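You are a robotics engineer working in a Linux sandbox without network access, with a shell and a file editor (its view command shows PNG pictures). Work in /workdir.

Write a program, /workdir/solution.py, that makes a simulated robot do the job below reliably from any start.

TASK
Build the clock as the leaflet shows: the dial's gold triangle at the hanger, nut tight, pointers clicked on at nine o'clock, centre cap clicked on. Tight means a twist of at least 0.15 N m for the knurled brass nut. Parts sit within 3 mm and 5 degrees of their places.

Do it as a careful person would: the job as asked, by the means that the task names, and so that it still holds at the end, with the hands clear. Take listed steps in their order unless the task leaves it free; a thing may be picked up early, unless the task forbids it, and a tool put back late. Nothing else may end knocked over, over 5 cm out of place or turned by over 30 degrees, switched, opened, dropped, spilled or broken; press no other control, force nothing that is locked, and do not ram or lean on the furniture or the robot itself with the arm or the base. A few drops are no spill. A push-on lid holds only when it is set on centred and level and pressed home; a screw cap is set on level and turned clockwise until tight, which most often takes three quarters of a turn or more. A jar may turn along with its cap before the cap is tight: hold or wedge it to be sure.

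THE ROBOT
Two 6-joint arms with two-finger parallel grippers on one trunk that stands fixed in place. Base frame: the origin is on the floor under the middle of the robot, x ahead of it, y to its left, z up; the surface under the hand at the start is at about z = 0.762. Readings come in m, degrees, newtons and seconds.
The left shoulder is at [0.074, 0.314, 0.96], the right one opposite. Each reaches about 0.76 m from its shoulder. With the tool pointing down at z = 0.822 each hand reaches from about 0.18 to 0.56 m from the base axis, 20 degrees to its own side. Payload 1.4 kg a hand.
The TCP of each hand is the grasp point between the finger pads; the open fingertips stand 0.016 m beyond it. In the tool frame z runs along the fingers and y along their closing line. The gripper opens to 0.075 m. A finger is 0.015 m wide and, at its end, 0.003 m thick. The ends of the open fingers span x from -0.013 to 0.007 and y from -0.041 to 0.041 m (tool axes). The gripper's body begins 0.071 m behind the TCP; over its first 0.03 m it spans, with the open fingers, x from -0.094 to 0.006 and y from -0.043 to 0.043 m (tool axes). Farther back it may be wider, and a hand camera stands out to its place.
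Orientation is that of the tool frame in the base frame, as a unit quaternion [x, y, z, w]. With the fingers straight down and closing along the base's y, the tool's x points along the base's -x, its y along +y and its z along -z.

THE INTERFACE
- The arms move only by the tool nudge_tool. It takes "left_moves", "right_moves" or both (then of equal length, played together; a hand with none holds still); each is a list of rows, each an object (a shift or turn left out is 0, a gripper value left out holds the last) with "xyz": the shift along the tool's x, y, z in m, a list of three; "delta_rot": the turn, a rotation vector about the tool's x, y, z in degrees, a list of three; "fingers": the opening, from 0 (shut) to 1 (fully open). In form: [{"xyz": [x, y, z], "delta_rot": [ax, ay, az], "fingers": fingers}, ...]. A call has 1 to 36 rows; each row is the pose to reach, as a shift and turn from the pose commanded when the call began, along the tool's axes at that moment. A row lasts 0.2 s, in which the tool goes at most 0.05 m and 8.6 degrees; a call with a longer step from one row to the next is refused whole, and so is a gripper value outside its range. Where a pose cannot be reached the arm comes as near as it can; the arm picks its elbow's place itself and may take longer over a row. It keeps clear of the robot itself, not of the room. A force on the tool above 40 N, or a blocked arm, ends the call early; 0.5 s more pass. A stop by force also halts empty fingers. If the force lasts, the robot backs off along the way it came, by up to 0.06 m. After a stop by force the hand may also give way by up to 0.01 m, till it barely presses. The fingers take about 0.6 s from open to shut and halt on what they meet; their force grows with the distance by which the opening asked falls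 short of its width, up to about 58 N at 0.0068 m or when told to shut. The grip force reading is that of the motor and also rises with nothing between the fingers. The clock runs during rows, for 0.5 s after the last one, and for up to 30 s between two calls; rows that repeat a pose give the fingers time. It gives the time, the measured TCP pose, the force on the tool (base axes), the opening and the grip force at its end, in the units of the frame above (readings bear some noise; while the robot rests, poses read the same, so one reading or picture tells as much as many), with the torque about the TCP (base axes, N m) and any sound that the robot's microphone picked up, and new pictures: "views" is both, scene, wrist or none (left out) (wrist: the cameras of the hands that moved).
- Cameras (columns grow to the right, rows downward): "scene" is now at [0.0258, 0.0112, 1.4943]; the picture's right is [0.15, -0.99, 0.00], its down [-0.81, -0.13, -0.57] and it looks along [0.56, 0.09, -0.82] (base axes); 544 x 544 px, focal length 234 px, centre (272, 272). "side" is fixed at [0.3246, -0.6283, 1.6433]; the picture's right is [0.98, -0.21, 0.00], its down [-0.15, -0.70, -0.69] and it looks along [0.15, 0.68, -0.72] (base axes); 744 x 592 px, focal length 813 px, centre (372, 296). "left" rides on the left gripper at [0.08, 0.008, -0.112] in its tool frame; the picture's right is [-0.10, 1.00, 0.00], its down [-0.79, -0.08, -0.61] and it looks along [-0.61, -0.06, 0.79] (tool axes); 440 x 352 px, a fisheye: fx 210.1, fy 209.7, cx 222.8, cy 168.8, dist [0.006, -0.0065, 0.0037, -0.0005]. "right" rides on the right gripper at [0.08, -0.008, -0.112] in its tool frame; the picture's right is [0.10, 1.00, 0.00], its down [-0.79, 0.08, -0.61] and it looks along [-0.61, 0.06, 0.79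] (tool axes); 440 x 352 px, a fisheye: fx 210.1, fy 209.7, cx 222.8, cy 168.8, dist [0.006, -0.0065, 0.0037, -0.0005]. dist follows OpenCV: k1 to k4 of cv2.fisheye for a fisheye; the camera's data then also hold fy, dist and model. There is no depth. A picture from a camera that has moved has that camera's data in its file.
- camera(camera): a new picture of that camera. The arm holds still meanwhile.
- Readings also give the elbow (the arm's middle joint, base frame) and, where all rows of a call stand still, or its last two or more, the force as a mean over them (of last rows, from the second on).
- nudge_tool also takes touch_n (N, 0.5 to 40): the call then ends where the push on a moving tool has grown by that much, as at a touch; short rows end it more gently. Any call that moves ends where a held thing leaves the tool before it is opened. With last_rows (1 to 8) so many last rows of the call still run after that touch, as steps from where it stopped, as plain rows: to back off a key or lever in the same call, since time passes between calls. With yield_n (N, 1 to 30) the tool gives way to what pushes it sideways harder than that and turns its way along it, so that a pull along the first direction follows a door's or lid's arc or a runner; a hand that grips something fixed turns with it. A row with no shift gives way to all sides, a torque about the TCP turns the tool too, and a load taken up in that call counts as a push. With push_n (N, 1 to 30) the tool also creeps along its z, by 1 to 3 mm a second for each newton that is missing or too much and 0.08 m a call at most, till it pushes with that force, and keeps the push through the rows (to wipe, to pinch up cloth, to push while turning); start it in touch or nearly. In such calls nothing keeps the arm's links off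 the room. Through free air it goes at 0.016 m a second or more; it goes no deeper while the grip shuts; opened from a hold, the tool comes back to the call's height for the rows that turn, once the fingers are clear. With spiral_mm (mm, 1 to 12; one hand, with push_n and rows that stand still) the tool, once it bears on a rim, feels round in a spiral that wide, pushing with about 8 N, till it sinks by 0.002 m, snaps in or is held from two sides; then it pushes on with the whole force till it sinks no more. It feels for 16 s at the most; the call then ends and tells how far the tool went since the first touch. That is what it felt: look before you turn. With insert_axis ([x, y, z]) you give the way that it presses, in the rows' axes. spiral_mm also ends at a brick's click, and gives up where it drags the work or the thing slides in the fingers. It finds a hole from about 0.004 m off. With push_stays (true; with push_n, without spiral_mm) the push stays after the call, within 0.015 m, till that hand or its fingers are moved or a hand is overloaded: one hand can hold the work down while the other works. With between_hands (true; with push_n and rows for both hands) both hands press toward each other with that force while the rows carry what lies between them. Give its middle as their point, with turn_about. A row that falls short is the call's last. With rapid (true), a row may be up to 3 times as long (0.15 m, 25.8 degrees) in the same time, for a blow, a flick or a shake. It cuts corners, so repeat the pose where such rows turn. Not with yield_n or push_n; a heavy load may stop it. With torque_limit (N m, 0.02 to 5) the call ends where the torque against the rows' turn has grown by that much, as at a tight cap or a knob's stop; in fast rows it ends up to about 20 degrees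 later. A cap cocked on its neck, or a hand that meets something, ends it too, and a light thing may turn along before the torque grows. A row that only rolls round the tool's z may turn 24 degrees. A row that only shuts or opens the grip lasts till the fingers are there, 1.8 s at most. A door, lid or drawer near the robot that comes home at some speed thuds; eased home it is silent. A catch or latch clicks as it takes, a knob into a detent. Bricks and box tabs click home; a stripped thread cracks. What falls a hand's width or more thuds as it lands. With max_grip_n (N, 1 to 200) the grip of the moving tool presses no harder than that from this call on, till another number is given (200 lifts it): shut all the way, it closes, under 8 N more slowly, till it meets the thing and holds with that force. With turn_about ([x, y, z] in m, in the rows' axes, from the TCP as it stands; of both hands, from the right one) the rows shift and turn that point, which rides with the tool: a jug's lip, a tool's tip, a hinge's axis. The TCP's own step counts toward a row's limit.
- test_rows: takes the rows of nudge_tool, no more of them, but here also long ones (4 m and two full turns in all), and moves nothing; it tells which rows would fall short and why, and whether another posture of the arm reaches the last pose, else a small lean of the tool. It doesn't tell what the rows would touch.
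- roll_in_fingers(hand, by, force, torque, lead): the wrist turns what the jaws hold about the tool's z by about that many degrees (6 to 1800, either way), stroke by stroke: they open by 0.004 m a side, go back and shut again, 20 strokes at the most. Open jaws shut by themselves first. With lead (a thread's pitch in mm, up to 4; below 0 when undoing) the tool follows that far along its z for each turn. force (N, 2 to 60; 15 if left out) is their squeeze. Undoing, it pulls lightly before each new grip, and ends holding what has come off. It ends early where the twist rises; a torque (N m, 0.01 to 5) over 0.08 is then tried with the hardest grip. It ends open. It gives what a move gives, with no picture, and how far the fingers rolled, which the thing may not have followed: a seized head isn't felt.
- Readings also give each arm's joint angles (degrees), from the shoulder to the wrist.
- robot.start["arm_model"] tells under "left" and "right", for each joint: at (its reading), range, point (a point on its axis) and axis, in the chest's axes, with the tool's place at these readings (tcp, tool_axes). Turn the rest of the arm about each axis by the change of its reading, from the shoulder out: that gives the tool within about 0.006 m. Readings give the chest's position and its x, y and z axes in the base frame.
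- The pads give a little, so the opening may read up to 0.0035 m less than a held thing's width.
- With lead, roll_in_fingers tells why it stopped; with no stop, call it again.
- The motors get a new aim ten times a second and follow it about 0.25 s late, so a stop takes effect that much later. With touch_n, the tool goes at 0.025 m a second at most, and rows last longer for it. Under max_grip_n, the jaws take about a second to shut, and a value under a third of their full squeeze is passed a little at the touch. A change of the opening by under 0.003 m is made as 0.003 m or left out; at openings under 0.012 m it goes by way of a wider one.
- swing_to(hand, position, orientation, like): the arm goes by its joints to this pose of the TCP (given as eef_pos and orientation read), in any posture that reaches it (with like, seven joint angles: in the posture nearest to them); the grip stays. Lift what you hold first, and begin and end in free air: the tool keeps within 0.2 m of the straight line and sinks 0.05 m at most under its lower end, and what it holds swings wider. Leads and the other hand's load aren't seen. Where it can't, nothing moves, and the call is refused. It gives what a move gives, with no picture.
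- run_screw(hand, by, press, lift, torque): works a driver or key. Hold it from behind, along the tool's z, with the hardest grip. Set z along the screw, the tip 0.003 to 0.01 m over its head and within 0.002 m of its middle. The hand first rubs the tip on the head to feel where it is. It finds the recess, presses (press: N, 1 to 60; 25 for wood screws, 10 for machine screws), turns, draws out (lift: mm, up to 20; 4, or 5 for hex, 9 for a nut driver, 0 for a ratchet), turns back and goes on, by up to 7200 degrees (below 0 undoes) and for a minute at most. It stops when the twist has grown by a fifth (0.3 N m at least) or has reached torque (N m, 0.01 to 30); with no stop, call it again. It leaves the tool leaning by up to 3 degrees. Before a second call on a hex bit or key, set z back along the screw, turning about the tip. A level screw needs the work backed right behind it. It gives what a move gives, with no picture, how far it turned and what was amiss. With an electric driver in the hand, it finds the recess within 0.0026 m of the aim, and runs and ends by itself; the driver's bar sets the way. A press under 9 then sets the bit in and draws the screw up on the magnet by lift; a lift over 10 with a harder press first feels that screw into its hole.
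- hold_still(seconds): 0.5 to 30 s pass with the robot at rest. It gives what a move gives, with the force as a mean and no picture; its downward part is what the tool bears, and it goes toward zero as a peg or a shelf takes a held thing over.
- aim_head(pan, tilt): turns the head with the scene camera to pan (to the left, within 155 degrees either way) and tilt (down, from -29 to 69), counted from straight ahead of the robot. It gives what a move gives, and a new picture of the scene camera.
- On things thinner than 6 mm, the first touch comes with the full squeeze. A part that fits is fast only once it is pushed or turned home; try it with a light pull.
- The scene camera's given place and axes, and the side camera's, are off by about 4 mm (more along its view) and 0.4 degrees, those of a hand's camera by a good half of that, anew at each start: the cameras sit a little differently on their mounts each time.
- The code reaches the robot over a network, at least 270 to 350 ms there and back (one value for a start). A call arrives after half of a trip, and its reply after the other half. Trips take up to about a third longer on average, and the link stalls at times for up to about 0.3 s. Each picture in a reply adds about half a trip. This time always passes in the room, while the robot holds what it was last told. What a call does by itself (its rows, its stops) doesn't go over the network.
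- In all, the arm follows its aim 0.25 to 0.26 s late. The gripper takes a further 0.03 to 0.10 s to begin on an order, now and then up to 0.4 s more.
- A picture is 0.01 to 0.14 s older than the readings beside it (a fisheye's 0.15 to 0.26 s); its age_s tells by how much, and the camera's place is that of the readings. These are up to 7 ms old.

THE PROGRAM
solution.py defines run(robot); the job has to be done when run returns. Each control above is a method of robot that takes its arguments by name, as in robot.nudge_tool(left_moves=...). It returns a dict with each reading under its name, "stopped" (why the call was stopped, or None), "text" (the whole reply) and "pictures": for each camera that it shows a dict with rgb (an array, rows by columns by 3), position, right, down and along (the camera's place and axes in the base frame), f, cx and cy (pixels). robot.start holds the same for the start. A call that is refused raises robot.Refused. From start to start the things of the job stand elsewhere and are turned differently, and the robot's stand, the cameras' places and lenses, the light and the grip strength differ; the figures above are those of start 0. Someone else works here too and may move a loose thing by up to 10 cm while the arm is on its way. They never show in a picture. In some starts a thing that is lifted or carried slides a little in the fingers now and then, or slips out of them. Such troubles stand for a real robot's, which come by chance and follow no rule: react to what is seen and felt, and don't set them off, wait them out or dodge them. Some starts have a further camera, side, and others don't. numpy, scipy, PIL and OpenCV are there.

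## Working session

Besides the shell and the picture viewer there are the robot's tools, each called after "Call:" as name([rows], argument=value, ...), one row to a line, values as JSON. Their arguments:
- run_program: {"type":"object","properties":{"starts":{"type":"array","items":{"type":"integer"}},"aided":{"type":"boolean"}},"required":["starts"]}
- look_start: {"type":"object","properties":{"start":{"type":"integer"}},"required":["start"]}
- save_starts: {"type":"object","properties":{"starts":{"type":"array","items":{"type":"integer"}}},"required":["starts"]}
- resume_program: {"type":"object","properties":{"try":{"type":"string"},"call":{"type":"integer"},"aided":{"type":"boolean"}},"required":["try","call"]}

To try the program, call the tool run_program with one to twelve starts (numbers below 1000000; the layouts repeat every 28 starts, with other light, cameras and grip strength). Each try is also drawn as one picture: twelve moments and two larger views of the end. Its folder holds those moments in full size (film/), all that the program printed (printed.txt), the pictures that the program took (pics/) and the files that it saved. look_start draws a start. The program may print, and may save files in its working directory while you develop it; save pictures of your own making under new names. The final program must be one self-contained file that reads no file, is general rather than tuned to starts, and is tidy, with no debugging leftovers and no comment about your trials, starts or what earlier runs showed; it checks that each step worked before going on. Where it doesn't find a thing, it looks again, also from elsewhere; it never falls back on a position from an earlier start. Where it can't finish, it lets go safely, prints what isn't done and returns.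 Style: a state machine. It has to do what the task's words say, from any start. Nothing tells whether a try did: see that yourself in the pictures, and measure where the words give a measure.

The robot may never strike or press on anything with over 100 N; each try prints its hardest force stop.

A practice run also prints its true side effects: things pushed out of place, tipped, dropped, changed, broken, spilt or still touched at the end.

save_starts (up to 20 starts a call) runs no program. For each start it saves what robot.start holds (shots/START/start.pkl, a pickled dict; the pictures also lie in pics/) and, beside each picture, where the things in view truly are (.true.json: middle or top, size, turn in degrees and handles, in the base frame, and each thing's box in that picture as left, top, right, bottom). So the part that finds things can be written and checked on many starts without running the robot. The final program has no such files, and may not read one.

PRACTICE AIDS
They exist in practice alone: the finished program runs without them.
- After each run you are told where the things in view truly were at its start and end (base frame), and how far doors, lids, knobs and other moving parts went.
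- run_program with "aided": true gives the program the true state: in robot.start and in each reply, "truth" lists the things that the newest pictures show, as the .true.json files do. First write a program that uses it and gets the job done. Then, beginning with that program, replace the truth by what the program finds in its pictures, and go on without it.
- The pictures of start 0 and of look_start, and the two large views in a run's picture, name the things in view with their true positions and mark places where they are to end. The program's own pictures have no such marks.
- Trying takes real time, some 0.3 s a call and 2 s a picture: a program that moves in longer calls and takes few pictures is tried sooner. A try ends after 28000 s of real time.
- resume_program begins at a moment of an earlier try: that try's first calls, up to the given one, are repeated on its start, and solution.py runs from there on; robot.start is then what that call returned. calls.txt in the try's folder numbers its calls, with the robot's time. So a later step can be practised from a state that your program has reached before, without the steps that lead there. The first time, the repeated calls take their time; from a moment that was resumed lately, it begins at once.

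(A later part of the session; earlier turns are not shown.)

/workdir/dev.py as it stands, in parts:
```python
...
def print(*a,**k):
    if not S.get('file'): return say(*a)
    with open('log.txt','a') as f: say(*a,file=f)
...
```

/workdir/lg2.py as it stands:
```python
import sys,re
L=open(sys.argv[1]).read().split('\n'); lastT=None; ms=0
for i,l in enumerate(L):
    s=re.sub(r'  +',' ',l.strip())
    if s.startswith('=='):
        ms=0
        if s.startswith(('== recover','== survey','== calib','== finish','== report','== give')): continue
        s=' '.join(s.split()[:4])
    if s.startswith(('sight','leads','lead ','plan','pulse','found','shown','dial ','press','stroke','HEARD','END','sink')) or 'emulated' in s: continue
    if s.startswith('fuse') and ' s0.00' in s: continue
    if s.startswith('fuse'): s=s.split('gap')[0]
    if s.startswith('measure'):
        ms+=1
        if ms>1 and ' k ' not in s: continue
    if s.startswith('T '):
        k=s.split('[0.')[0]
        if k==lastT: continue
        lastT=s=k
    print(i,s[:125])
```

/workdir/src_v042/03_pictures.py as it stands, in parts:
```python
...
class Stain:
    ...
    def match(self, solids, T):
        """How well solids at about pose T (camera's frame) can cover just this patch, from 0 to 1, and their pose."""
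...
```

```bash
cd /workdir && for n in 2 5; do echo "--- $n"; python3 lg2.py runs/042_start$n/log.txt | sed -n 1,45p; done; echo --- 10;  python3 lg2.py runs/042_start10/log.txt | sed -n 1,30p
```

```text
--- 2
5 == fetch_minute call 11
19 servo 4 err [-0.3 -1.5 -3.7] -> [ 0.6 -0.5 0.4] J3 115
20 measure 31 minute pointer 1.00 n46 d [-0.1 0.2 0.1 0.8 0.1 -0.3] at [ -56.8 -291. -35.2] hd 0.1 sl 1.3 k 1
21 T nute pointer [ 507. -282. 785.] yaw -91.0 tilt 1 
22 == INHAND minute pointer
24 DROPPED minute pointer ('U', 0.1, 0, 0, None) roll 0 at [ 487. -250.3 893.9]
28 == search_minute call 42
34 T nute pointer [ 520. -249. 751.] yaw 73.0 tilt 176 
42 measure 50 minute pointer 1.00 n66 d [-0.2 -0.2 0. 1.6 -1.1 -0.8] at [ -40.6 -248.8 -68.2] hd -16.7 sl 3.5
64 fuse m99 s0.86 [ 493.9 -235.7 750.3] hd-17 sl6 
65 fuse m98 s0.86 [ 493.5 -235.5 751.9] hd-18 sl5 
66 fuse m98 s0.86 [ 493.4 -235.5 752. ] hd-18 sl5 
67 fuse m100 s0.87 [ 493.4 -235.5 752. ] hd-18 sl5 
68 fuse m99 s0.86 [ 493.9 -235.8 750.4] hd-17 sl6 
69 fuse m98 s0.86 [ 493.4 -235.5 752. ] hd-18 sl5 
70 fuse m98 s0.86 [ 493.4 -235.5 752.1] hd-18 sl5 
71 fuse m100 s0.87 [ 493.4 -235.5 752.1] hd-18 sl5 
72 fuse m99 s0.86 [ 493.9 -235.8 750.4] hd-17 sl6 
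73 fuse m98 s0.86 [ 493.4 -235.5 752. ] hd-18 sl5 
74 fuse m98 s0.86 [ 493.4 -235.5 752.1] hd-18 sl5 
75 fuse m100 s0.87 [ 493.4 -235.5 752.1] hd-18 sl5 
76 fuse m99 s0.86 [ 493.8 -235.8 750.3] hd-17 sl6 
77 fuse m98 s0.86 [ 493.4 -235.5 752. ] hd-18 sl5 
78 fuse m98 s0.86 [ 493.4 -235.5 752.1] hd-18 sl5 
79 fuse m100 s0.87 [ 493.4 -235.5 752.1] hd-18 sl5 
80 fuse m114 s0.89 [ 493.4 -234. 753.3] hd-18 sl58 
81 fuse m94 s0.81 [ 493.3 -234.2 754. ] hd-18 sl63 
82 fuse m94 s0.80 [ 493.3 -234.2 754. ] hd-18 sl63 
83 fuse m94 s0.81 [ 493.3 -234.2 753.9] hd-18 sl63 
84 fuse m61 s0.71 [ 493.5 -238.2 754.7] hd-14 sl117 
85 fuse m13 s0.58 [ 494. -238.2 752.8] hd-15 sl105 
86 fuse m13 s0.58 [ 494. -238.2 752.8] hd-15 sl105 
87 fuse m11 s0.58 [ 494.1 -238.2 752.8] hd-15 sl105 
88 fuse m55 s0.71 [ 493.6 -238.1 754.4] hd-15 sl113 
89 fuse m19 s0.59 [ 494.1 -238.2 752.8] hd-15 sl102 
90 fuse m18 s0.59 [ 494.1 -238.2 752.8] hd-15 sl102 
91 fuse m16 s0.58 [ 494.2 -238.2 752.8] hd-15 sl102 
92 fuse m53 s0.70 [ 493.5 -238.4 754.9] hd-14 sl115 
93 fuse m13 s0.57 [ 493.8 -238.4 753.2] hd-15 sl103 
94 fuse m13 s0.57 [ 493.8 -238.4 753.2] hd-15 sl103 
95 fuse m10 s0.56 [ 493.9 -238.5 753.2] hd-15 sl103 
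96 fuse m56 s0.71 [ 493.4 -238.4 754.9] hd-14 sl114 
97 fuse m17 s0.58 [ 493.8 -238.5 753.3] hd-15 sl103 
98 fuse m17 s0.58 [ 493.8 -238.5 753.3] hd-15 sl103 
99 fuse m14 s0.57 [ 493.9 -238.5 753.3] hd-15 sl103 
--- 5
5 == fetch_hour call 11
20 servo 5 err [-0.1 -0.1 -2.6] -> [-0.3 -0.1 -0.6] J3 78
21 measure 33 hour pointer 1.00 n42 d [-0. 0. 0. 0.3 -1.6 0.1] at [ 42.5 -303.5 -44. ] hd 96.3 sl 0.5 k 1
22 T hour pointer [ 583. -228. 776.] yaw -82.0 tilt 2 
23 == INHAND hour pointer
24 DROPPED hour pointer ('U', 0.05, 0, 0, 0.05) roll 0 at [ 587. -234.3 800.5]
28 == search_hour call 44
34 T hour pointer [ 641. -213. 748.] yaw 19.0 tilt 169 
41 measure 52 hour pointer 0.70 n27 d [-1.5 2.5 0. -1.5 2.5 -6. ] at [ 126.3 -269.9 -82.1] hd -166.8 sl 3.1
64 fuse m25 s0.75 [ 653.9 -214.7 742.2] hd-169 sl3 
65 fuse m-23 s0.36 [ 634.2 -221.7 744.7] hd19 sl5 
66 fuse m-18 s0.38 [ 636.4 -221.7 744.2] hd22 sl5 
67 fuse m-17 s0.41 [ 636.2 -221.5 744. ] hd21 sl8 
68 fuse m-27 s0.35 [ 633.6 -221.5 745.5] hd18 sl3 
69 fuse m-25 s0.37 [ 636.6 -221.6 744.5] hd21 sl4 
70 fuse m-26 s0.40 [ 636.2 -221.5 744.4] hd20 sl6 
71 fuse m-18 s0.39 [ 634. -221.7 744.8] hd19 sl6 
72 fuse m-14 s0.41 [ 636.4 -221.6 744.1] hd21 sl6 
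73 fuse m-11 s0.44 [ 636.2 -221.5 744. ] hd21 sl8 
74 fuse m4 s0.53 [ 624.2 -220.8 751.6] hd22 sl95 
75 fuse m4 s0.54 [ 624.2 -221. 752.3] hd22 sl95 
76 fuse m5 s0.56 [ 624.2 -221. 752.3] hd22 sl95 
77 fuse m3 s0.54 [ 624.3 -220.9 752.3] hd22 sl95 
78 fuse m34 s0.81 [ 653.4 -214.9 748.8] hd-149 sl177 
79 fuse m23 s0.85 [ 654.5 -215. 749. ] hd-162 sl171 
80 fuse m22 s0.84 [ 654.7 -215. 748.9] hd-162 sl171 
81 fuse m23 s0.84 [ 654.5 -215. 749. ] hd-162 sl171 
82 fuse m36 s0.84 [ 653. -215.1 749.1] hd-149 sl177 
83 fuse m41 s0.88 [ 652.8 -215.4 749.3] hd-149 sl176 
84 fuse m31 s0.92 [ 654.4 -214.9 749.1] hd-162 sl171 
85 fuse m30 s0.90 [ 654.6 -214.9 749. ] hd-162 sl171 
86 fuse m31 s0.90 [ 654.3 -214.9 749.1] hd-162 sl171 
87 fuse m36 s0.83 [ 652.8 -215.3 749.2] hd-149 sl177 
88 fuse m28 s0.87 [ 654. -215.2 749.3] hd-162 sl171 
89 fuse m26 s0.85 [ 654.2 -215.2 749.2] hd-162 sl171 
90 fuse m28 s0.85 [ 654. -215.2 749.3] hd-162 sl171 
91 FOUND hour pointer [ 652.6 -215.3 743.7] hd -149 sl 176 on pointer board astray True
92 == fetch_hour call 58
93 hour pointer: it lies upside down
96 == search_hour call 65
111 measure 73 hour pointer 0.46 n41 d [ 2.4 -1. 0. 4.7 7.1 -0.7] at [ -54.4 -460.8 -81.2] hd -36.9 sl 14.0
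161 fuse m3 s0.58 [ 643.4 -215.2 743.2] hd-128 sl4 
162 fuse m15 s0.63 [ 643.2 -215.1 743.2] hd-126 sl2 
163 fuse m10 s0.59 [ 643.2 -215.1 743.2] hd-126 sl2 
164 fuse m16 s0.63 [ 643.2 -215.2 743.2] hd-125 sl2 
--- 10
5 == fetch_hour call 11
20 servo 5 err [-0.6 1.3 -5.5] -> [ 0.4 -0.2 0.6] J3 80
21 measure 33 hour pointer 1.00 n41 d [-0.1 0.1 0.1 -0.1 -0.5 -0.4] at [ 52.3 -338.6 -41.7] hd 91.2 sl 1.2 k 1
22 T hour pointer [ 578. -258. 780.] yaw -88.0 tilt 2 
23 == INHAND hour pointer
25 DROPPED hour pointer ('U', 0.3, 0, 0, None) roll 0 at [ 568.9 -172.1 893.1]
29 == search_hour call 44
36 T hour pointer [ 537. -190. 751.] yaw 77.0 tilt 173 
44 measure 52 hour pointer 0.80 n35 d [-1.1 -0.6 0. 1.2 -0.4 4. ] at [ 17. -233.6 -69.6] hd -98.4 sl 4.4
67 fuse m61 s0.86 [ 544. -170.3 750.1] hd-103 sl5 
68 fuse m70 s0.85 [ 544. -170.3 750.1] hd-103 sl4 
69 fuse m66 s0.84 [ 544. -170.2 750.1] hd-102 sl4 
70 fuse m66 s0.84 [ 544. -170.2 750.1] hd-102 sl4 
71 fuse m62 s0.84 [ 544.2 -170.1 749.9] hd-103 sl5 
72 fuse m71 s0.84 [ 544.1 -170.1 749.9] hd-103 sl4 
73 fuse m67 s0.83 [ 544.1 -170.1 750. ] hd-103 sl4 
74 fuse m67 s0.83 [ 544.1 -170. 750. ] hd-103 sl4 
75 fuse m78 s0.89 [ 544. -170.3 750.1] hd-103 sl6 
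76 fuse m87 s0.89 [ 543.9 -170.3 750.1] hd-103 sl5 
77 fuse m83 s0.88 [ 543.9 -170.3 750.1] hd-103 sl5 
78 fuse m83 s0.88 [ 543.9 -170.3 750.1] hd-103 sl5 
79 fuse m77 s0.88 [ 544. -170.3 750.1] hd-103 sl6 
80 fuse m86 s0.88 [ 543.9 -170.3 750.1] hd-103 sl5 
81 fuse m82 s0.87 [ 543.9 -170.3 750.1] hd-102 sl5 
82 fuse m82 s0.87 [ 543.9 -170.3 750.1] hd-102 sl5 
83 fuse m81 s0.87 [ 545.8 -171.8 753.3] hd-109 sl73 
84 fuse m79 s0.83 [ 546.2 -171.7 752.9] hd-109 sl75 
85 fuse m76 s0.82 [ 546.1 -171.7 753.1] hd-109 sl75 
86 fuse m79 s0.83 [ 546.4 -171.7 752.9] hd-109 sl75 
87 fuse m71 s0.84 [ 546.4 -171.3 752.9] hd-107 sl77 
```

```bash
cd /workdir && sed -i "s/if s.startswith('fuse') and ' s0.00' in s: continue/if s.startswith('fuse'): continue/" lg2.py && n=$(grep -n "== fetch_cap" runs/042_start8/log.txt | head -1 | cut -d: -f1); python3 lg2.py runs/042_start8/log.txt | awk -v n=$n '$1>=n' | cut -c1-170 | head -120
```

```text
139 servo 6 err [-2.1 -1.8 -7.9] -> [-0.7 0. -0.6] J3 59
140 measure 204 cap 0.67 n21 d [-0.2 -0.2 -0.5 1.1 -0.5 -0.3] at [ -55.7 -171.6 -36.6] hd 0.4 sl 1.5 k 4
141 T s centre cap [475. -62. 786.] yaw -89.0 tilt 1 
142 == INHAND cap call
143 DROPPED cap ('U', 0.8, 0, 0, None) roll 0 at [523.3 62.4 895.4]
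147 == search_cap call 215
153 T s centre cap [519. 74. 833.] yaw -74.0 tilt 0 
160 measure 223 cap 0.33 n12 d [ 0.5 -2.4 0. -0.2 0.4 0.4] at [-31.3 -44.7 -66. ] hd 1.8 sl 0.9
243 FOUND cap [522.9 62.1 832.4] hd -1 sl 0 on clock astray True
244 == fetch_cap call 247
253 measure 253 cap 0.74 n27 d [-2. 0.6 0. -0. 0. 0.1] at [-12.4 -35.1 9.6] hd -0.1 sl 0.0
266 servo 3 err [-1.1 1.2 -5.6] -> [ 0.7 0.7 -0.4] J3 71
267 measure 269 cap 0.82 n17 d [-0.3 -0.8 0.3 0.7 0.2 -0.1] at [-12.4 -36.6 37.2] hd -0.1 sl 0.9 k 1
268 T s centre cap [518. 74. 861.] yaw -74.0 tilt 0 
269 == INHAND cap call
271 DROPPED cap ('U', 0.5, 0, 0, None) roll 0 at [506.9 9.6 896.3]
275 == search_cap call 280
283 T s centre cap [ 493. -155. 754.] yaw -90.0 tilt 0 
290 measure 289 cap 0.61 n23 d [ 0.4 0.4 -0. 0. -0.1 -1.4] at [ -47.3 -254.2 -62.6] hd -0.9 sl 0.6
333 FOUND cap [ 495.1 -155.9 752.7] hd -7 sl 0 on pointer board astray True
334 == fetch_cap call 295
340 measure 301 cap 1.00 n14 d [-4.6 2.3 0. -0. 0. -0.8] at [ -42.8 -255.6 -70.2] hd -5.9 sl 0.0
353 servo 5 err [ 2.7 0.7 -4.9] -> [-0.4 0. -0.3] J3 94
354 cap: the fingers closed to 0 mm
357 == search_cap call 326
363 T s centre cap [ 494. -157. 754.] yaw -89.0 tilt 0 
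370 measure 334 cap 0.68 n25 d [-0.2 0.8 -0. 0.3 -0.9 -0.5] at [ -40.8 -263.9 -68.4] hd 0.5 sl 1.2
415 FOUND cap [ 490.8 -170.5 753.4] hd 1 sl 0 on pointer board astray True
416 == fetch_cap call 340
422 measure 346 cap 1.00 n13 d [-1.5 0.2 0. -0. -0. -0.7] at [ -40. -262.3 -69.4] hd 0.6 sl 0.0
432 servo 2 err [ 1.4 1.8 -4.6] -> [ 0.1 -0. -0.6] J3 95
433 measure 360 cap 0.70 n20 d [ 0.1 -0. -0.4 1.3 -0.4 -0.2] at [ -40.7 -262.7 -42.1] hd 0.7 sl 1.6 k 4
434 T s centre cap [ 492. -157. 781.] yaw -89.0 tilt 1 
435 == thread_cap call 360
438 measure 363 cap 0.71 n21 d [-0.2 0.2 -0. 1.5 -1.9 0.2] at [ 5.5 1.2 77.9] hd -44.7 sl 5.4 k 4
439 T s centre cap [534. 110. 903.] yaw -131.0 tilt 2 
444 measure 367 cap 0.84 n25 d [-0. 0. -2.7 1. 1.8 -0.2] at [ 0.2 -2. 43.3] hd -45.2 sl 3.4 k 4
445 T s centre cap [529. 106. 870.] yaw -131.0 tilt 1 
466 T s centre cap [529. 108. 871.] yaw -131.0 tilt 1 
472 measure 414 cap 0.67 n24 d [-0.3 0.3 0.1 -0.6 0.3 -0.2] at [-1.1 -0.6 43.6] hd -45.3 sl 2.6 k 4
473 T s centre cap [528. 107. 871.] yaw -130.0 tilt 1 
492 T s centre cap [528. 106. 865.] yaw -130.0 tilt 2 
493 lowered cap 40 [-1.7 -1.4 38.4] hd -45.3 q [41.3 56.1 49.9 32.2 89. 1. ] right open 11.8
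494 == press_cap call 448
503 == release_cap call 456
504 == inspect_cap call 459
507 measure 463 cap 0.21 n28 d [ 0. 0. 2.3 -0. 0. 0.4] at [ 0. 0. 40.5] hd -44.7 sl 0.0 k 4
508 T s centre cap [522. 101. 836.] yaw -111.0 tilt 36 
511 measure 467 cap 0.32 n28 d [-0.4 0.2 -7.4 0. 0. 0.7] at [-0.4 0.2 30.8] hd -44.3 sl 0.0 k 4
513 == push_cap call 467
519 servo 3 err [-0.4 0. -3.7] -> [ 0.7 0.1 -0.3] J3 63
531 == inspect_cap call 492
534 measure 497 cap 0.28 n25 d [-0. 0. -2.4 0. 0. 0.2] at [-0. 0. 35.8] hd -44.1 sl 0.0 k 4
535 T s centre cap [415. 25. 746.] yaw 9.0 tilt 105 
538 measure 501 cap 0.43 n23 d [ 0.3 1.9 -0.3 -0. -0. -0.7] at [ 0.2 2. 37.9] hd -45.0 sl 0.0 k 4
540 == push_cap call 501
549 servo 6 err [-0.1 1.5 -4. ] -> [ 0.3 -0. 0.3] J3 63
561 == inspect_cap call 531
564 measure 536 cap 0.36 n22 d [-0.5 -0.6 -3.2 0. -0. 0.4] at [-0.5 -0.6 35. ] hd -44.7 sl 0.0 k 4
566 == push_cap call 536
571 servo 2 err [-0.5 -1.8 -4. ] -> [-0.5 -0.3 -0.5] J3 63
583 == inspect_cap call 559
586 measure 563 cap 0.05 n20 d [ 0.1 0.2 -1. -0. 0. -0. ] at [ 0.1 0.2 37.2] hd -44.7 sl 0.0 k 4
590 measure 567 cap 0.36 n22 d [ 0.8 3.7 -3.6 -0. -0. 0.6] at [ 0.7 3.7 34.6] hd -44.1 sl 0.0 k 4
592 == push_cap call 567
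601 servo 6 err [-2.7 -0.1 0.9] -> [0.8 0.2 0.8] J3 60
613 == inspect_cap call 598
616 measure 602 cap 0.37 n30 d [-0.5 -0.5 -5.9 -0. -0. -0.1] at [-0.5 -0.5 32.3] hd -44.2 sl 0.0 k 4
618 == push_cap call 602
625 servo 4 err [-0.6 0.7 -2.5] -> [0.2 0. 0.2] J3 64
637 == inspect_cap call 629
640 measure 633 cap 0.33 n24 d [-1.5 -2.2 -2. 0. 0. 0.1] at [-1.4 -2.2 36.2] hd -44.1 sl 0.0 k 4
642 == push_cap call 633
646 servo 1 err [ 0.5 -1.4 0. ] -> [ 0.1 -0.1 0. ] J3 69
658 == inspect_cap call 653
661 measure 658 cap 0.23 n26 d [ 0.3 0.6 -8. -0. -0. -0.2] at [ 0.3 0.6 30.2] hd -44.2 sl 0.0 k 4
665 measure 662 cap 0.24 n25 d [ 0.3 1.5 -3.6 -0. 0. -0.1] at [ 0.2 1.5 34.6] hd -44.2 sl 0.0 k 4
669 measure 666 cap 0.30 n20 d [ 1.5 0.9 -4. -0. 0. 0.3] at [ 1.5 1. 34.2] hd -43.8 sl 0.0 k 4
671 cap: it does not show on the clock
674 == search_cap call 672
690 measure 680 cap 0.90 n21 d [-1. 0.9 0. -1.8 -0.3 7.3] at [-97.5 -89.5 -78.3] hd 12.7 sl 1.4
746 FOUND cap [432.9 8.2 745. ] hd 2 sl 0 on clock astray True
747 == fetch_cap call 687
753 measure 696 cap 0.57 n28 d [-0.3 -0.9 -0. 0. 0. -4.1] at [-96.2 -94.1 -79.5] hd 3.4 sl 0.0
791 servo 10 err [7.9 3.2 2.2] -> [ 0. 0.1 -0.7] J3 124
793 T s centre cap [415. 26. 747.] yaw 34.0 tilt 94 
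794 measure 726 cap 0.48 n21 d [-0.5 0.5 -0.9 0.6 -2.8 0.3] at [-112.1 -109.3 -60.2] hd -5.5 sl 2.8 k 4
795 T s centre cap [398. 11. 766.] yaw 34.0 tilt 94 
796 == thread_cap call 726
799 measure 729 cap 0.68 n19 d [ 0.6 -0.7 0.5 0.3 -0.8 0.3] at [-1. 7. 68.] hd -7.9 sl 2.8 k 4
800 T s centre cap [515. 115. 901.] yaw 34.0 tilt 94 
805 measure 733 cap 0.95 n20 d [-0.3 0.3 -0. -0.2 -1.7 -0. ] at [-0.5 0.2 50.8] hd -5.6 sl 3.4 k 1
806 T s centre cap [515. 108. 884.] yaw 40.0 tilt 91 
834 T s centre cap [516. 108. 874.] yaw 40.0 tilt 91 
835 lowered cap 26 [ 0.3 -0.5 41.4] hd -5.6 q [42.6 47.5 66. 19.7 90.5 2.3] right open 9.6
836 cap: the clock does not show in the right camera
837 GAVE UP cap
841 Not done: the cap is not fitted.
843 
```

View /workdir/runs/042_start8/film.png

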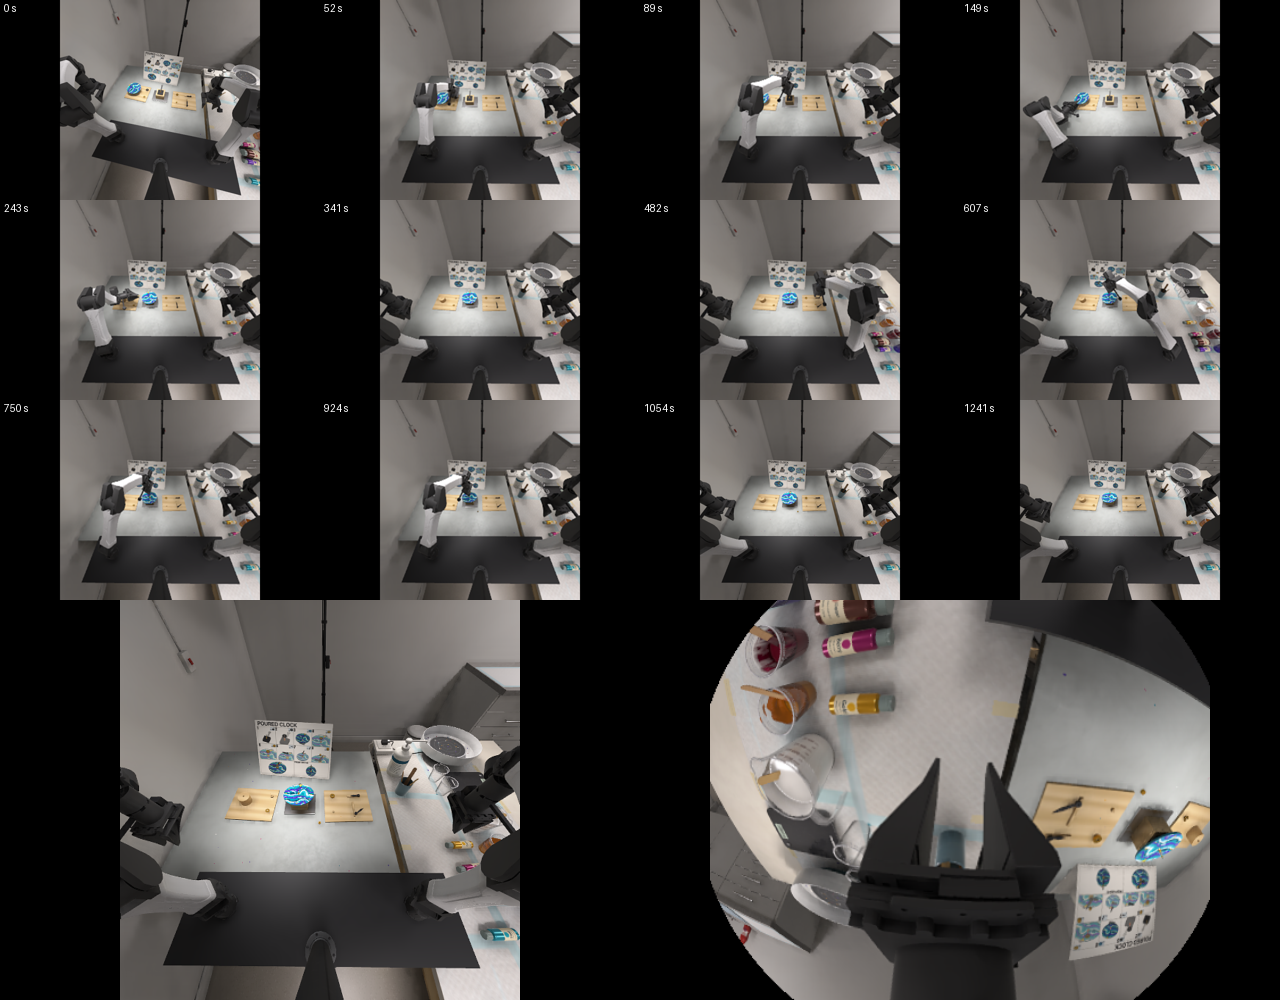

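```bash
cd /workdir && cat > lg3.py <<'EOF'
import sys,re
for f in sys.argv[1:]:
    print('---',f); T=None
    for i,l in enumerate(open(f)):
        s=re.sub(r'  +',' ',l.strip())
        if s.startswith('T '): T=s.split('[0.')[0][2:]
        elif s.startswith('FOUND'): print(i,'   ',s.split(' on ')[0],'|',T)
        elif s.startswith(('DROPPED','STOP','GAVE','== lay_out','== INHAND')) : print(i,s[:70])
        elif re.match(r'(cap|nut|washer|spacer|hour pointer|minute pointer): ',s) and 'emul' not in s: print(i,'  !',s[:80])
EOF
python3 lg3.py runs/042_start{0,1,3,4,6,7,8,9,10,11}/log.txt
```

```text
--- runs/042_start0/log.txt
29 == INHAND cap call 41 t 67.1
31 DROPPED cap ('U', 0.3, 0, 0, None) roll 0 at [504.3 17.9 894.9]
93     FOUND cap [466.6 25.9 745. ] hd 3 sl 0 | s centre cap [461. 23. 745.] yaw -86.0 tilt 0 
128 == INHAND cap call 92 t 155.7
130 DROPPED cap ('U', 0.55, 0, 0, None) roll 0 at [514.6 71.1 894.5]
213     FOUND cap [515.2 70.1 745. ] hd -0 sl 0 | s centre cap [509. 67. 745.] yaw -83.0 tilt 0 
243 == INHAND cap call 141 t 246.1
245 DROPPED cap ('U', 0.15, 0, 0, None) roll 0 at [493.6 -13.3 893.5]
310     FOUND cap [491.1 43.1 745. ] hd 1 sl 0 | s centre cap [492. 46. 745.] yaw -154.0 tilt 0 
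336 == INHAND cap call 187 t 337.0
338 DROPPED cap ('U', 0.4, 0, 0, None) roll 0 at [502. 32.3 895.4]
405     FOUND cap [500.5 30.2 745. ] hd -1 sl 0 | s centre cap [502. 34. 745.] yaw 175.0 tilt 0 
464   ! cap: done
--- runs/042_start1/log.txt
29 == INHAND hour pointer call 45 t 71.8
31 DROPPED hour pointer ('U', 0.2, 0, 0, None) roll 0 at [ 584.6 -299.3 8
113     FOUND hour pointer [ 565.6 -297. 756.9] hd -170 sl 90 | hour pointer [ 553. -297. 756.] yaw 11.0 tilt 90 
135 == lay_out_hour call 94 pics 42 t 170.4 real 189
258     FOUND hour pointer [ 548.2 -292.9 751.9] hd -175 sl 0 | hour pointer [ 541. -291. 752.] yaw 5.0 tilt 0 
279 == INHAND hour pointer call 165 t 348.8
281 DROPPED hour pointer ('U', 0.5, 0, 0, None) roll 0 at [ 561.5 -204.1 8
363     FOUND hour pointer [ 545.7 -215.6 751.7] hd 148 sl 0 | hour pointer [ 539. -203. 752.] yaw -31.0 tilt 0 
387 == INHAND hour pointer call 220 t 460.1
388 DROPPED hour pointer ('U', 0.35, 0, 0, None) roll 0 at [ 570. -247.8 8
487     FOUND hour pointer [ 573.4 -235.1 756.8] hd 131 sl 86 | hour pointer [ 571. -218. 756.] yaw -49.0 tilt 90 
527   ! hour pointer: the right hand does not settle in its place
626     FOUND hour pointer [ 574.4 -235.3 757.2] hd 131 sl 86 | hour pointer [ 571. -218. 756.] yaw -49.0 tilt 90 
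666   ! hour pointer: the right hand does not settle in its place
764     FOUND hour pointer [ 579.5 -240. 757.5] hd 131 sl 86 | hour pointer [ 574. -223. 756.] yaw -49.0 tilt 90 
804   ! hour pointer: the right hand does not settle in its place
805 GAVE UP hour pointer
--- runs/042_start3/log.txt
24 == INHAND nut call 33 t 62.6
26 DROPPED nut ('U', 0.25, 0, 0, None) roll 0 at [562.1 -76.1 899.4]
87     FOUND nut [565.3 -55.1 743.8] hd 6 sl 0 | ed brass nut [575. -52. 744.] yaw -83.0 tilt 0 
176   ! nut: the right hand does not settle in its place
226     FOUND nut [561.7 -55.8 743.8] hd 0 sl 0 | ed brass nut [575. -52. 744.] yaw -83.0 tilt 0 
316 == INHAND nut call 205 t 302.6
318 DROPPED nut ('U', 0.5, 0, 0, None) roll 0 at [552.2 -40. 892.7]
370     FOUND nut [552.7 -58. 743.8] hd -2 sl 0 | ed brass nut [564. -56. 744.] yaw 93.0 tilt 180 
421 == INHAND nut call 268 t 402.9
422   ! nut: stopped in row 5 (right hand): the held thing left the tool; the commanded 
476     FOUND nut [ 541.1 -112. 751.9] hd 11 sl 0 | ed brass nut [ 553. -108. 753.] yaw -79.0 tilt 0 
501 == INHAND nut call 320 t 486.2
503 DROPPED nut ('U', 0.4, 0, 0, None) roll 0 at [550.9 -52.3 894.6]
560     FOUND nut [550.8 -56.1 743.8] hd 10 sl 0 | ed brass nut [562. -53. 744.] yaw -77.0 tilt 0 
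656   ! nut: done
--- runs/042_start4/log.txt
22 == INHAND cap call 29 t 54.9
23 DROPPED cap ('U', 0.05, 0, 0, 0.05) roll 0 at [ 504.9 -118.8 799.3]
90     FOUND cap [483.9 -28.5 745. ] hd -3 sl 0 | s centre cap [484. -27. 745.] yaw -57.0 tilt 0 
130 == INHAND cap call 84 t 145.5
132 DROPPED cap ('U', 0.45, 0, 0, None) roll 0 at [513.6 -42.6 892.9]
197     FOUND cap [516.3 -45. 745. ] hd 6 sl 0 | s centre cap [515. -42. 745.] yaw -116.0 tilt 0 
225 == INHAND cap call 131 t 228.4
227 DROPPED cap ('U', 0.6, 0, 0, None) roll 0 at [518.2 -12.4 896.3]
304     FOUND cap [518. -9.3 756.2] hd -6 sl 0 | s centre cap [517. -8. 755.] yaw -125.0 tilt 0 
306   ! cap: neither hand can get at it
378     FOUND cap [520. -10.9 757.8] hd 3 sl 89 | s centre cap [517. -8. 755.] yaw -125.0 tilt 0 
380   ! cap: neither hand can get at it
479   ! cap: it cannot be found
480 GAVE UP cap
--- runs/042_start6/log.txt
29 == INHAND spacer call 43 t 71.1
31 DROPPED spacer ('U', 0.2, 0, 0, None) roll 0 at [574.3 199.6 894.9]
58     FOUND spacer [588.7 290.9 750.7] hd 1 sl 0 | ubber spacer [580. 288. 751.] yaw 91.0 tilt 180 
60   ! spacer: neither hand can get at it
96   ! spacer: it cannot be found
131   ! spacer: it cannot be found
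132 GAVE UP spacer
--- runs/042_start7/log.txt
25 == INHAND minute pointer call 35 t 58.1
27 DROPPED minute pointer ('U', 0.3, 0, 0, None) roll 0 at [ 492.4 -120.1
177     FOUND minute pointer [ 495.1 -179.3 751.4] hd -19 sl 0 | nute pointer [ 522. -192. 752.] yaw -107.0 tilt 0 
199 == INHAND minute pointer call 124 t 248.7
201 DROPPED minute pointer ('U', 0.55, 0, 0, None) roll 0 at [504.8 -57.4 
304     FOUND minute pointer [500.5 -58.5 751.8] hd -36 sl 0 | nute pointer [522. -79. 752.] yaw -124.0 tilt 0 
331 == INHAND minute pointer call 183 t 347.2
332 DROPPED minute pointer ('U', 0.02, 0, 0, 0.05) roll 0 at [ 476.9 -193.
432     FOUND minute pointer [ 474.1 -197.4 760.5] hd -22 sl 0 | nute pointer [ 498. -211. 760.] yaw -112.0 tilt 0 
452 == INHAND minute pointer call 228 t 436.8
454 DROPPED minute pointer ('U', 0.4, 0, 0, None) roll 0 at [497.8 -96.9 8
528     FOUND minute pointer [ 503.6 -152.2 751.8] hd 21 sl 0 | nute pointer [ 528. -147. 752.] yaw -69.0 tilt 0 
600   ! minute pointer: done
--- runs/042_start8/log.txt
59   ! spacer: done
142 == INHAND cap call 204 t 318.0
143 DROPPED cap ('U', 0.8, 0, 0, None) roll 0 at [523.3 62.4 895.4]
243     FOUND cap [522.9 62.1 832.4] hd -1 sl 0 | s centre cap [519. 74. 833.] yaw -74.0 tilt 0 
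269 == INHAND cap call 269 t 432.6
271 DROPPED cap ('U', 0.5, 0, 0, None) roll 0 at [506.9 9.6 896.3]
333     FOUND cap [ 495.1 -155.9 752.7] hd -7 sl 0 | s centre cap [ 493. -155. 754.] yaw -90.0 tilt 0 
354   ! cap: the fingers closed to 0 mm
415     FOUND cap [ 490.8 -170.5 753.4] hd 1 sl 0 | s centre cap [ 494. -157. 754.] yaw -89.0 tilt 0 
671   ! cap: it does not show on the clock
746     FOUND cap [432.9 8.2 745. ] hd 2 sl 0 | s centre cap [415. 25. 746.] yaw 9.0 tilt 105 
836   ! cap: the clock does not show in the right camera
837 GAVE UP cap
--- runs/042_start9/log.txt
65   ! spacer: done
148 == INHAND nut call 216 t 329.7
149 DROPPED nut ('U', 0.8, 0, 0, None) roll 0 at [545.4 -76.5 896.6]
204     FOUND nut [544.2 -73.7 832.5] hd 4 sl 0 | ed brass nut [541. -82. 832.] yaw -70.0 tilt 0 
230 == INHAND nut call 265 t 407.0
232 DROPPED nut ('U', 0.55, 0, 0, None) roll 0 at [ 558.7 -134.3 894.8]
295     FOUND nut [ 552.1 -136.3 745.4] hd 16 sl 8 | ed brass nut [ 541. -144. 744.] yaw -77.0 tilt 0 
307   ! nut: something is under the fingers
363     FOUND nut [ 546.5 -136.4 745.4] hd -19 sl 8 | ed brass nut [ 541. -144. 744.] yaw -77.0 tilt 0 
375   ! nut: something is under the fingers
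449     FOUND nut [ 556.2 -138.5 745.7] hd 6 sl 9 | ed brass nut [ 541. -144. 744.] yaw -77.0 tilt 0 
461   ! nut: something is under the fingers
462 GAVE UP nut
--- runs/042_start10/log.txt
23 == INHAND hour pointer call 33 t 62.0
25 DROPPED hour pointer ('U', 0.3, 0, 0, None) roll 0 at [ 568.9 -172.1 8
123     FOUND hour pointer [ 543.6 -170.4 752.6] hd -104 sl 173 | hour pointer [ 537. -190. 751.] yaw 77.0 tilt 173 
125   ! hour pointer: it lies upside down
226     FOUND hour pointer [ 543.5 -170.2 752.7] hd -104 sl 172 | hour pointer [ 537. -190. 751.] yaw 77.0 tilt 173 
228   ! hour pointer: it lies upside down
324     FOUND hour pointer [ 544.1 -169.5 752.6] hd -104 sl 173 | hour pointer [ 537. -190. 751.] yaw 77.0 tilt 173 
326   ! hour pointer: it lies upside down
327 GAVE UP hour pointer
344 == INHAND minute pointer call 117 t 267.2
346 DROPPED minute pointer ('U', 0.2, 0, 0, None) roll 0 at [ 483.5 -181.7
444     FOUND minute pointer [ 484. -180.7 751.6] hd -23 sl 0 | nute pointer [ 506. -194. 755.] yaw -112.0 tilt 4 
549   ! minute pointer: done
568 == INHAND cap call 303 t 529.0
570 DROPPED cap ('U', 0.2, 0, 0, None) roll 0 at [496.3 -95. 896.3]
631     FOUND cap [495.9 -94.1 753. ] hd -8 sl 0 | s centre cap [493. -98. 754.] yaw -84.0 tilt 0 
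656 == INHAND cap call 358 t 623.9
658 DROPPED cap ('U', 0.5, 0, 0, None) roll 0 at [510.8 -36.1 891.9]
727     FOUND cap [516.8 -34.7 745. ] hd 0 sl 0 | s centre cap [507. -39. 745.] yaw -82.0 tilt 0 
804   ! cap: done
--- runs/042_start11/log.txt
21 == INHAND washer call 28 t 58.8
23 DROPPED washer ('U', 0.3, 0, 0, None) roll 0 at [479. 208.4 897.2]
66     FOUND washer [478.8 209. 741. ] hd 5 sl 0 | brass washer [490. 204. 741.] yaw -102.0 tilt 0 
87   ! washer: the fingers closed to 0 mm
129     FOUND washer [476.3 210.7 741. ] hd 2 sl 0 | brass washer [488. 206. 741.] yaw -101.0 tilt 0 
214   ! washer: done
231   ! nut: stopped in row 10 (right hand): the held thing left the tool; the commanded
299     FOUND nut [ 568.5 -131.6 761.3] hd -50 sl 78 | ed brass nut [ 565. -136. 763.] yaw -83.0 tilt 28 
326 == lay_out_nut call 259 pics 116 t 424.3 real 425
376     FOUND nut [ 448.4 -188.2 752.2] hd -15 sl 0 | ed brass nut [ 443. -191. 753.] yaw -38.0 tilt 0 
391   ! nut: it does not show on the pointer board
442     FOUND nut [ 546.3 -192.2 752. ] hd 1 sl 0 | ed brass nut [ 543. -195. 753.] yaw -43.0 tilt 0 
472 == INHAND nut call 360 t 592.8
474 DROPPED nut ('U', 0.4, 0, 0, None) roll 0 at [555.2 -51. 895.6]
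533     FOUND nut [538.8 -43.2 743.8] hd -15 sl 0 | ed brass nut [540. -53. 744.] yaw 56.0 tilt 0 
558   ! nut: stopped in row 6 (right hand): the held thing left the tool; the commanded 
627     FOUND nut [523.2 -66.7 743.8] hd -4 sl 0 | ed brass nut [521. -76. 744.] yaw 61.0 tilt 0 
639   ! nut: something is under the fingers
702     FOUND nut [513.6 -68.6 743.8] hd -1 sl 0 | ed brass nut [521. -75. 744.] yaw 61.0 tilt 0 
775   ! nut: done
800 == INHAND cap call 587 t 960.8
802 DROPPED cap ('U', 0.35, 0, 0, None) roll 0 at [492.7 -62.2 892.5]
883     FOUND cap [482.6 -45.3 745. ] hd 2 sl 0 | s centre cap [483. -56. 746.] yaw -136.0 tilt 88 
905 == INHAND cap call 630 t 1039.7
907 DROPPED cap ('U', 0.1, 0, 0, None) roll 0 at [ 475.3 -116.8 893.5]
985     FOUND cap [ 470.7 -116.9 754.5] hd 18 sl 89 | s centre cap [ 469. -124. 755.] yaw -156.0 tilt 88 
1009   ! cap: the fingers closed to 12 mm
1084     FOUND cap [ 470.4 -117.3 755.5] hd 17 sl 91 | s centre cap [ 469. -125. 755.] yaw -160.0 tilt 88 
1109 == lay_out_cap call 733 pics 333 t 1217.7 real 1191
1110   ! cap: stopped in row 9 (right hand): the held thing left the tool; the commanded 
1173     FOUND cap [ 489.7 -144.1 753.5] hd -0 sl 0 | s centre cap [ 487. -150. 754.] yaw 174.0 tilt 0 
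1346   ! cap: done
```

```bash
cd /workdir && for f in runs/0{3[0-9],41,42}_start*/log.txt; do awk -v f=$f '/^== inspect_cap/{on=1;next} /^==/{on=0} on&&/measure/{printf "%s ", $4; n++} END{if(n)print "  "f}' $f; done 2>/dev/null | head -50; sed -n 296,308p runs/042_start9/log.txt | cut -c1-170;  sed -n 364,376p runs/042_start9/log.txt | cut -c1-170; sed -n 628,640p runs/042_start11/log.txt | cut -c1-170
```

```text
0.93   runs/031_start10/log.txt
0.84   runs/031_start19/log.txt
0.81   runs/031_start5/log.txt
0.93   runs/031_start6/log.txt
0.79   runs/031_start7/log.txt
1.00   runs/036_start12/log.txt
1.00 1.00   runs/036_start15/log.txt
0.79   runs/036_start16/log.txt
1.00   runs/036_start20/log.txt
0.71 0.54   runs/036_start25/log.txt
1.00   runs/036_start9/log.txt
0.85   runs/037_start100/log.txt
0.81   runs/037_start101/log.txt
1.00   runs/037_start102/log.txt
0.93   runs/037_start104/log.txt
0.68   runs/037_start105/log.txt
0.86   runs/037_start107/log.txt
0.68   runs/037_start108/log.txt
0.93   runs/037_start110/log.txt
0.82   runs/037_start111/log.txt
1.00   runs/042_start0/log.txt
0.83   runs/042_start10/log.txt
0.96   runs/042_start11/log.txt
0.21 0.32 0.28 0.43 0.36 0.05 0.36 0.37 0.33 0.23 0.24 0.30   runs/042_start8/log.txt
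   FOUND nut [ 552.1 -136.3  745.4] hd 16 sl 8 on clock astray True
== fetch_nut call 289 pics 122 t 449.2 real 522
   plan right [22.2 38.  86.4 29.6]
   sight 292 r clock 0.73 n156 jump [ 1.1  7.6 -2.8 -0.4  1.  -0.1]
      dial 3.9 tri 0.5 0.30 dots 5 4 | T d -86.0 0 [530. -40. 825.] n -77.0 0 [ 541. -144.  744.] w -87.0 0 [498. 142. 758.] m -90.0 0 [565. -40. 831.]
   plan right [22.2 38.  86.4 29.6]
   measure 295 nut 0.65 n43 d [  0.1  -1.6   0.    0.1   0.  -10. ] at [   9.8 -104.5  -77.4] hd 0.6 sl 7.6
      T ed brass nut [ 541. -144.  744.] yaw -77.0 tilt 0 [0.74, 0.748]
   measure 297 nut 0.54 n48 d [-0.7 -0.6  0.1  0.1  0.  -6.3] at [   6.1 -101.9  -77.3] hd -5.7 sl 7.6
      T ed brass nut [ 541. -144.  744.] yaw -77.0 tilt 0 [0.74, 0.748]
   measure 299 nut 0.43 n47 d [0.8 1.  0.1 0.1 0.1 0.6] at [  10.9 -100.3  -77.3] hd -5.2 sl 7.6
      T ed brass nut [ 541. -144.  744.] yaw -77.0 tilt 0 [0.74, 0.748]
nut: something is under the fingers
   FOUND nut [ 546.5 -136.4  745.4] hd -19 sl 8 on clock astray True
== fetch_nut call 322 pics 137 t 509.3 real 574
   plan right [-3.4 34.  86.6 29.5]
   sight 325 r clock 0.78 n155 jump [ 2.9 -0.1 -1.3  0.6 -0.   0.7]
      dial 3.9 tri 0.5 0.35 dots 5 4 | T d -86.0 0 [530. -40. 825.] n -77.0 0 [ 541. -144.  744.] w -87.0 0 [498. 142. 758.] m -90.0 0 [565. -40. 831.]
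   plan right [-3.4 34.  86.6 29.5]
   measure 328 nut 0.68 n44 d [ 1.5 -2.1  0.   0.1  0.  -9.7] at [   3.4 -105.1  -77.3] hd -33.9 sl 7.5
      T ed brass nut [ 541. -144.  744.] yaw -77.0 tilt 0 [0.74, 0.748]
   measure 330 nut 0.66 n47 d [ 1.2 -3.1  0.1  0.3 -0.   0.2] at [  6.5 -99.2 -77.3] hd -33.7 sl 7.5
      T ed brass nut [ 541. -144.  744.] yaw -77.0 tilt 0 [0.74, 0.748]
   measure 332 nut 0.63 n49 d [ 1.9 -1.4  0.1  0.3  0.   3.6] at [   3.7 -103.5  -77.2] hd -30.1 sl 7.6
      T ed brass nut [ 541. -144.  744.] yaw -77.0 tilt 0 [0.74, 0.748]
nut: something is under the fingers
   FOUND nut [523.2 -66.7 743.8] hd -4 sl 0 on clock astray True
== fetch_nut call 427 pics 193 t 722.4 real 701
   plan left [-37.2  32.  -22.4 -26.3]
   plan right [24.8 34.  62.7 38.4]
   sight 430 r clock 0.71 n167 jump [ 3.6  4.6 -3.4  0.6  0.   1.4]
   plan right [24.8 34.  62.8 38.4]
   measure 433 nut 0.76 n41 d [ 0.5 -3.2  0.   0.1 -0.1 -0.9] at [  -5.4 -135.8  -78.4] hd -5.7 sl 0.1
      T ed brass nut [521. -76. 744.] yaw 61.0 tilt 0 [0.74, 0.748]
   measure 435 nut 0.82 n39 d [ 0.3 -2.4 -0.1 -0.  -0.   6.4] at [  -6.3 -137.1  -78.4] hd 0.7 sl 0.1
      T ed brass nut [521. -76. 744.] yaw 61.0 tilt 0 [0.74, 0.748]
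   measure 437 nut 0.82 n33 d [-0.3 -1.2 -0.  -0.  -0.  -2. ] at [  -5.4 -136.3  -78.4] hd -1.3 sl 0.1
      T ed brass nut [521. -76. 744.] yaw 61.0 tilt 0 [0.74, 0.748]
nut: something is under the fingers
```

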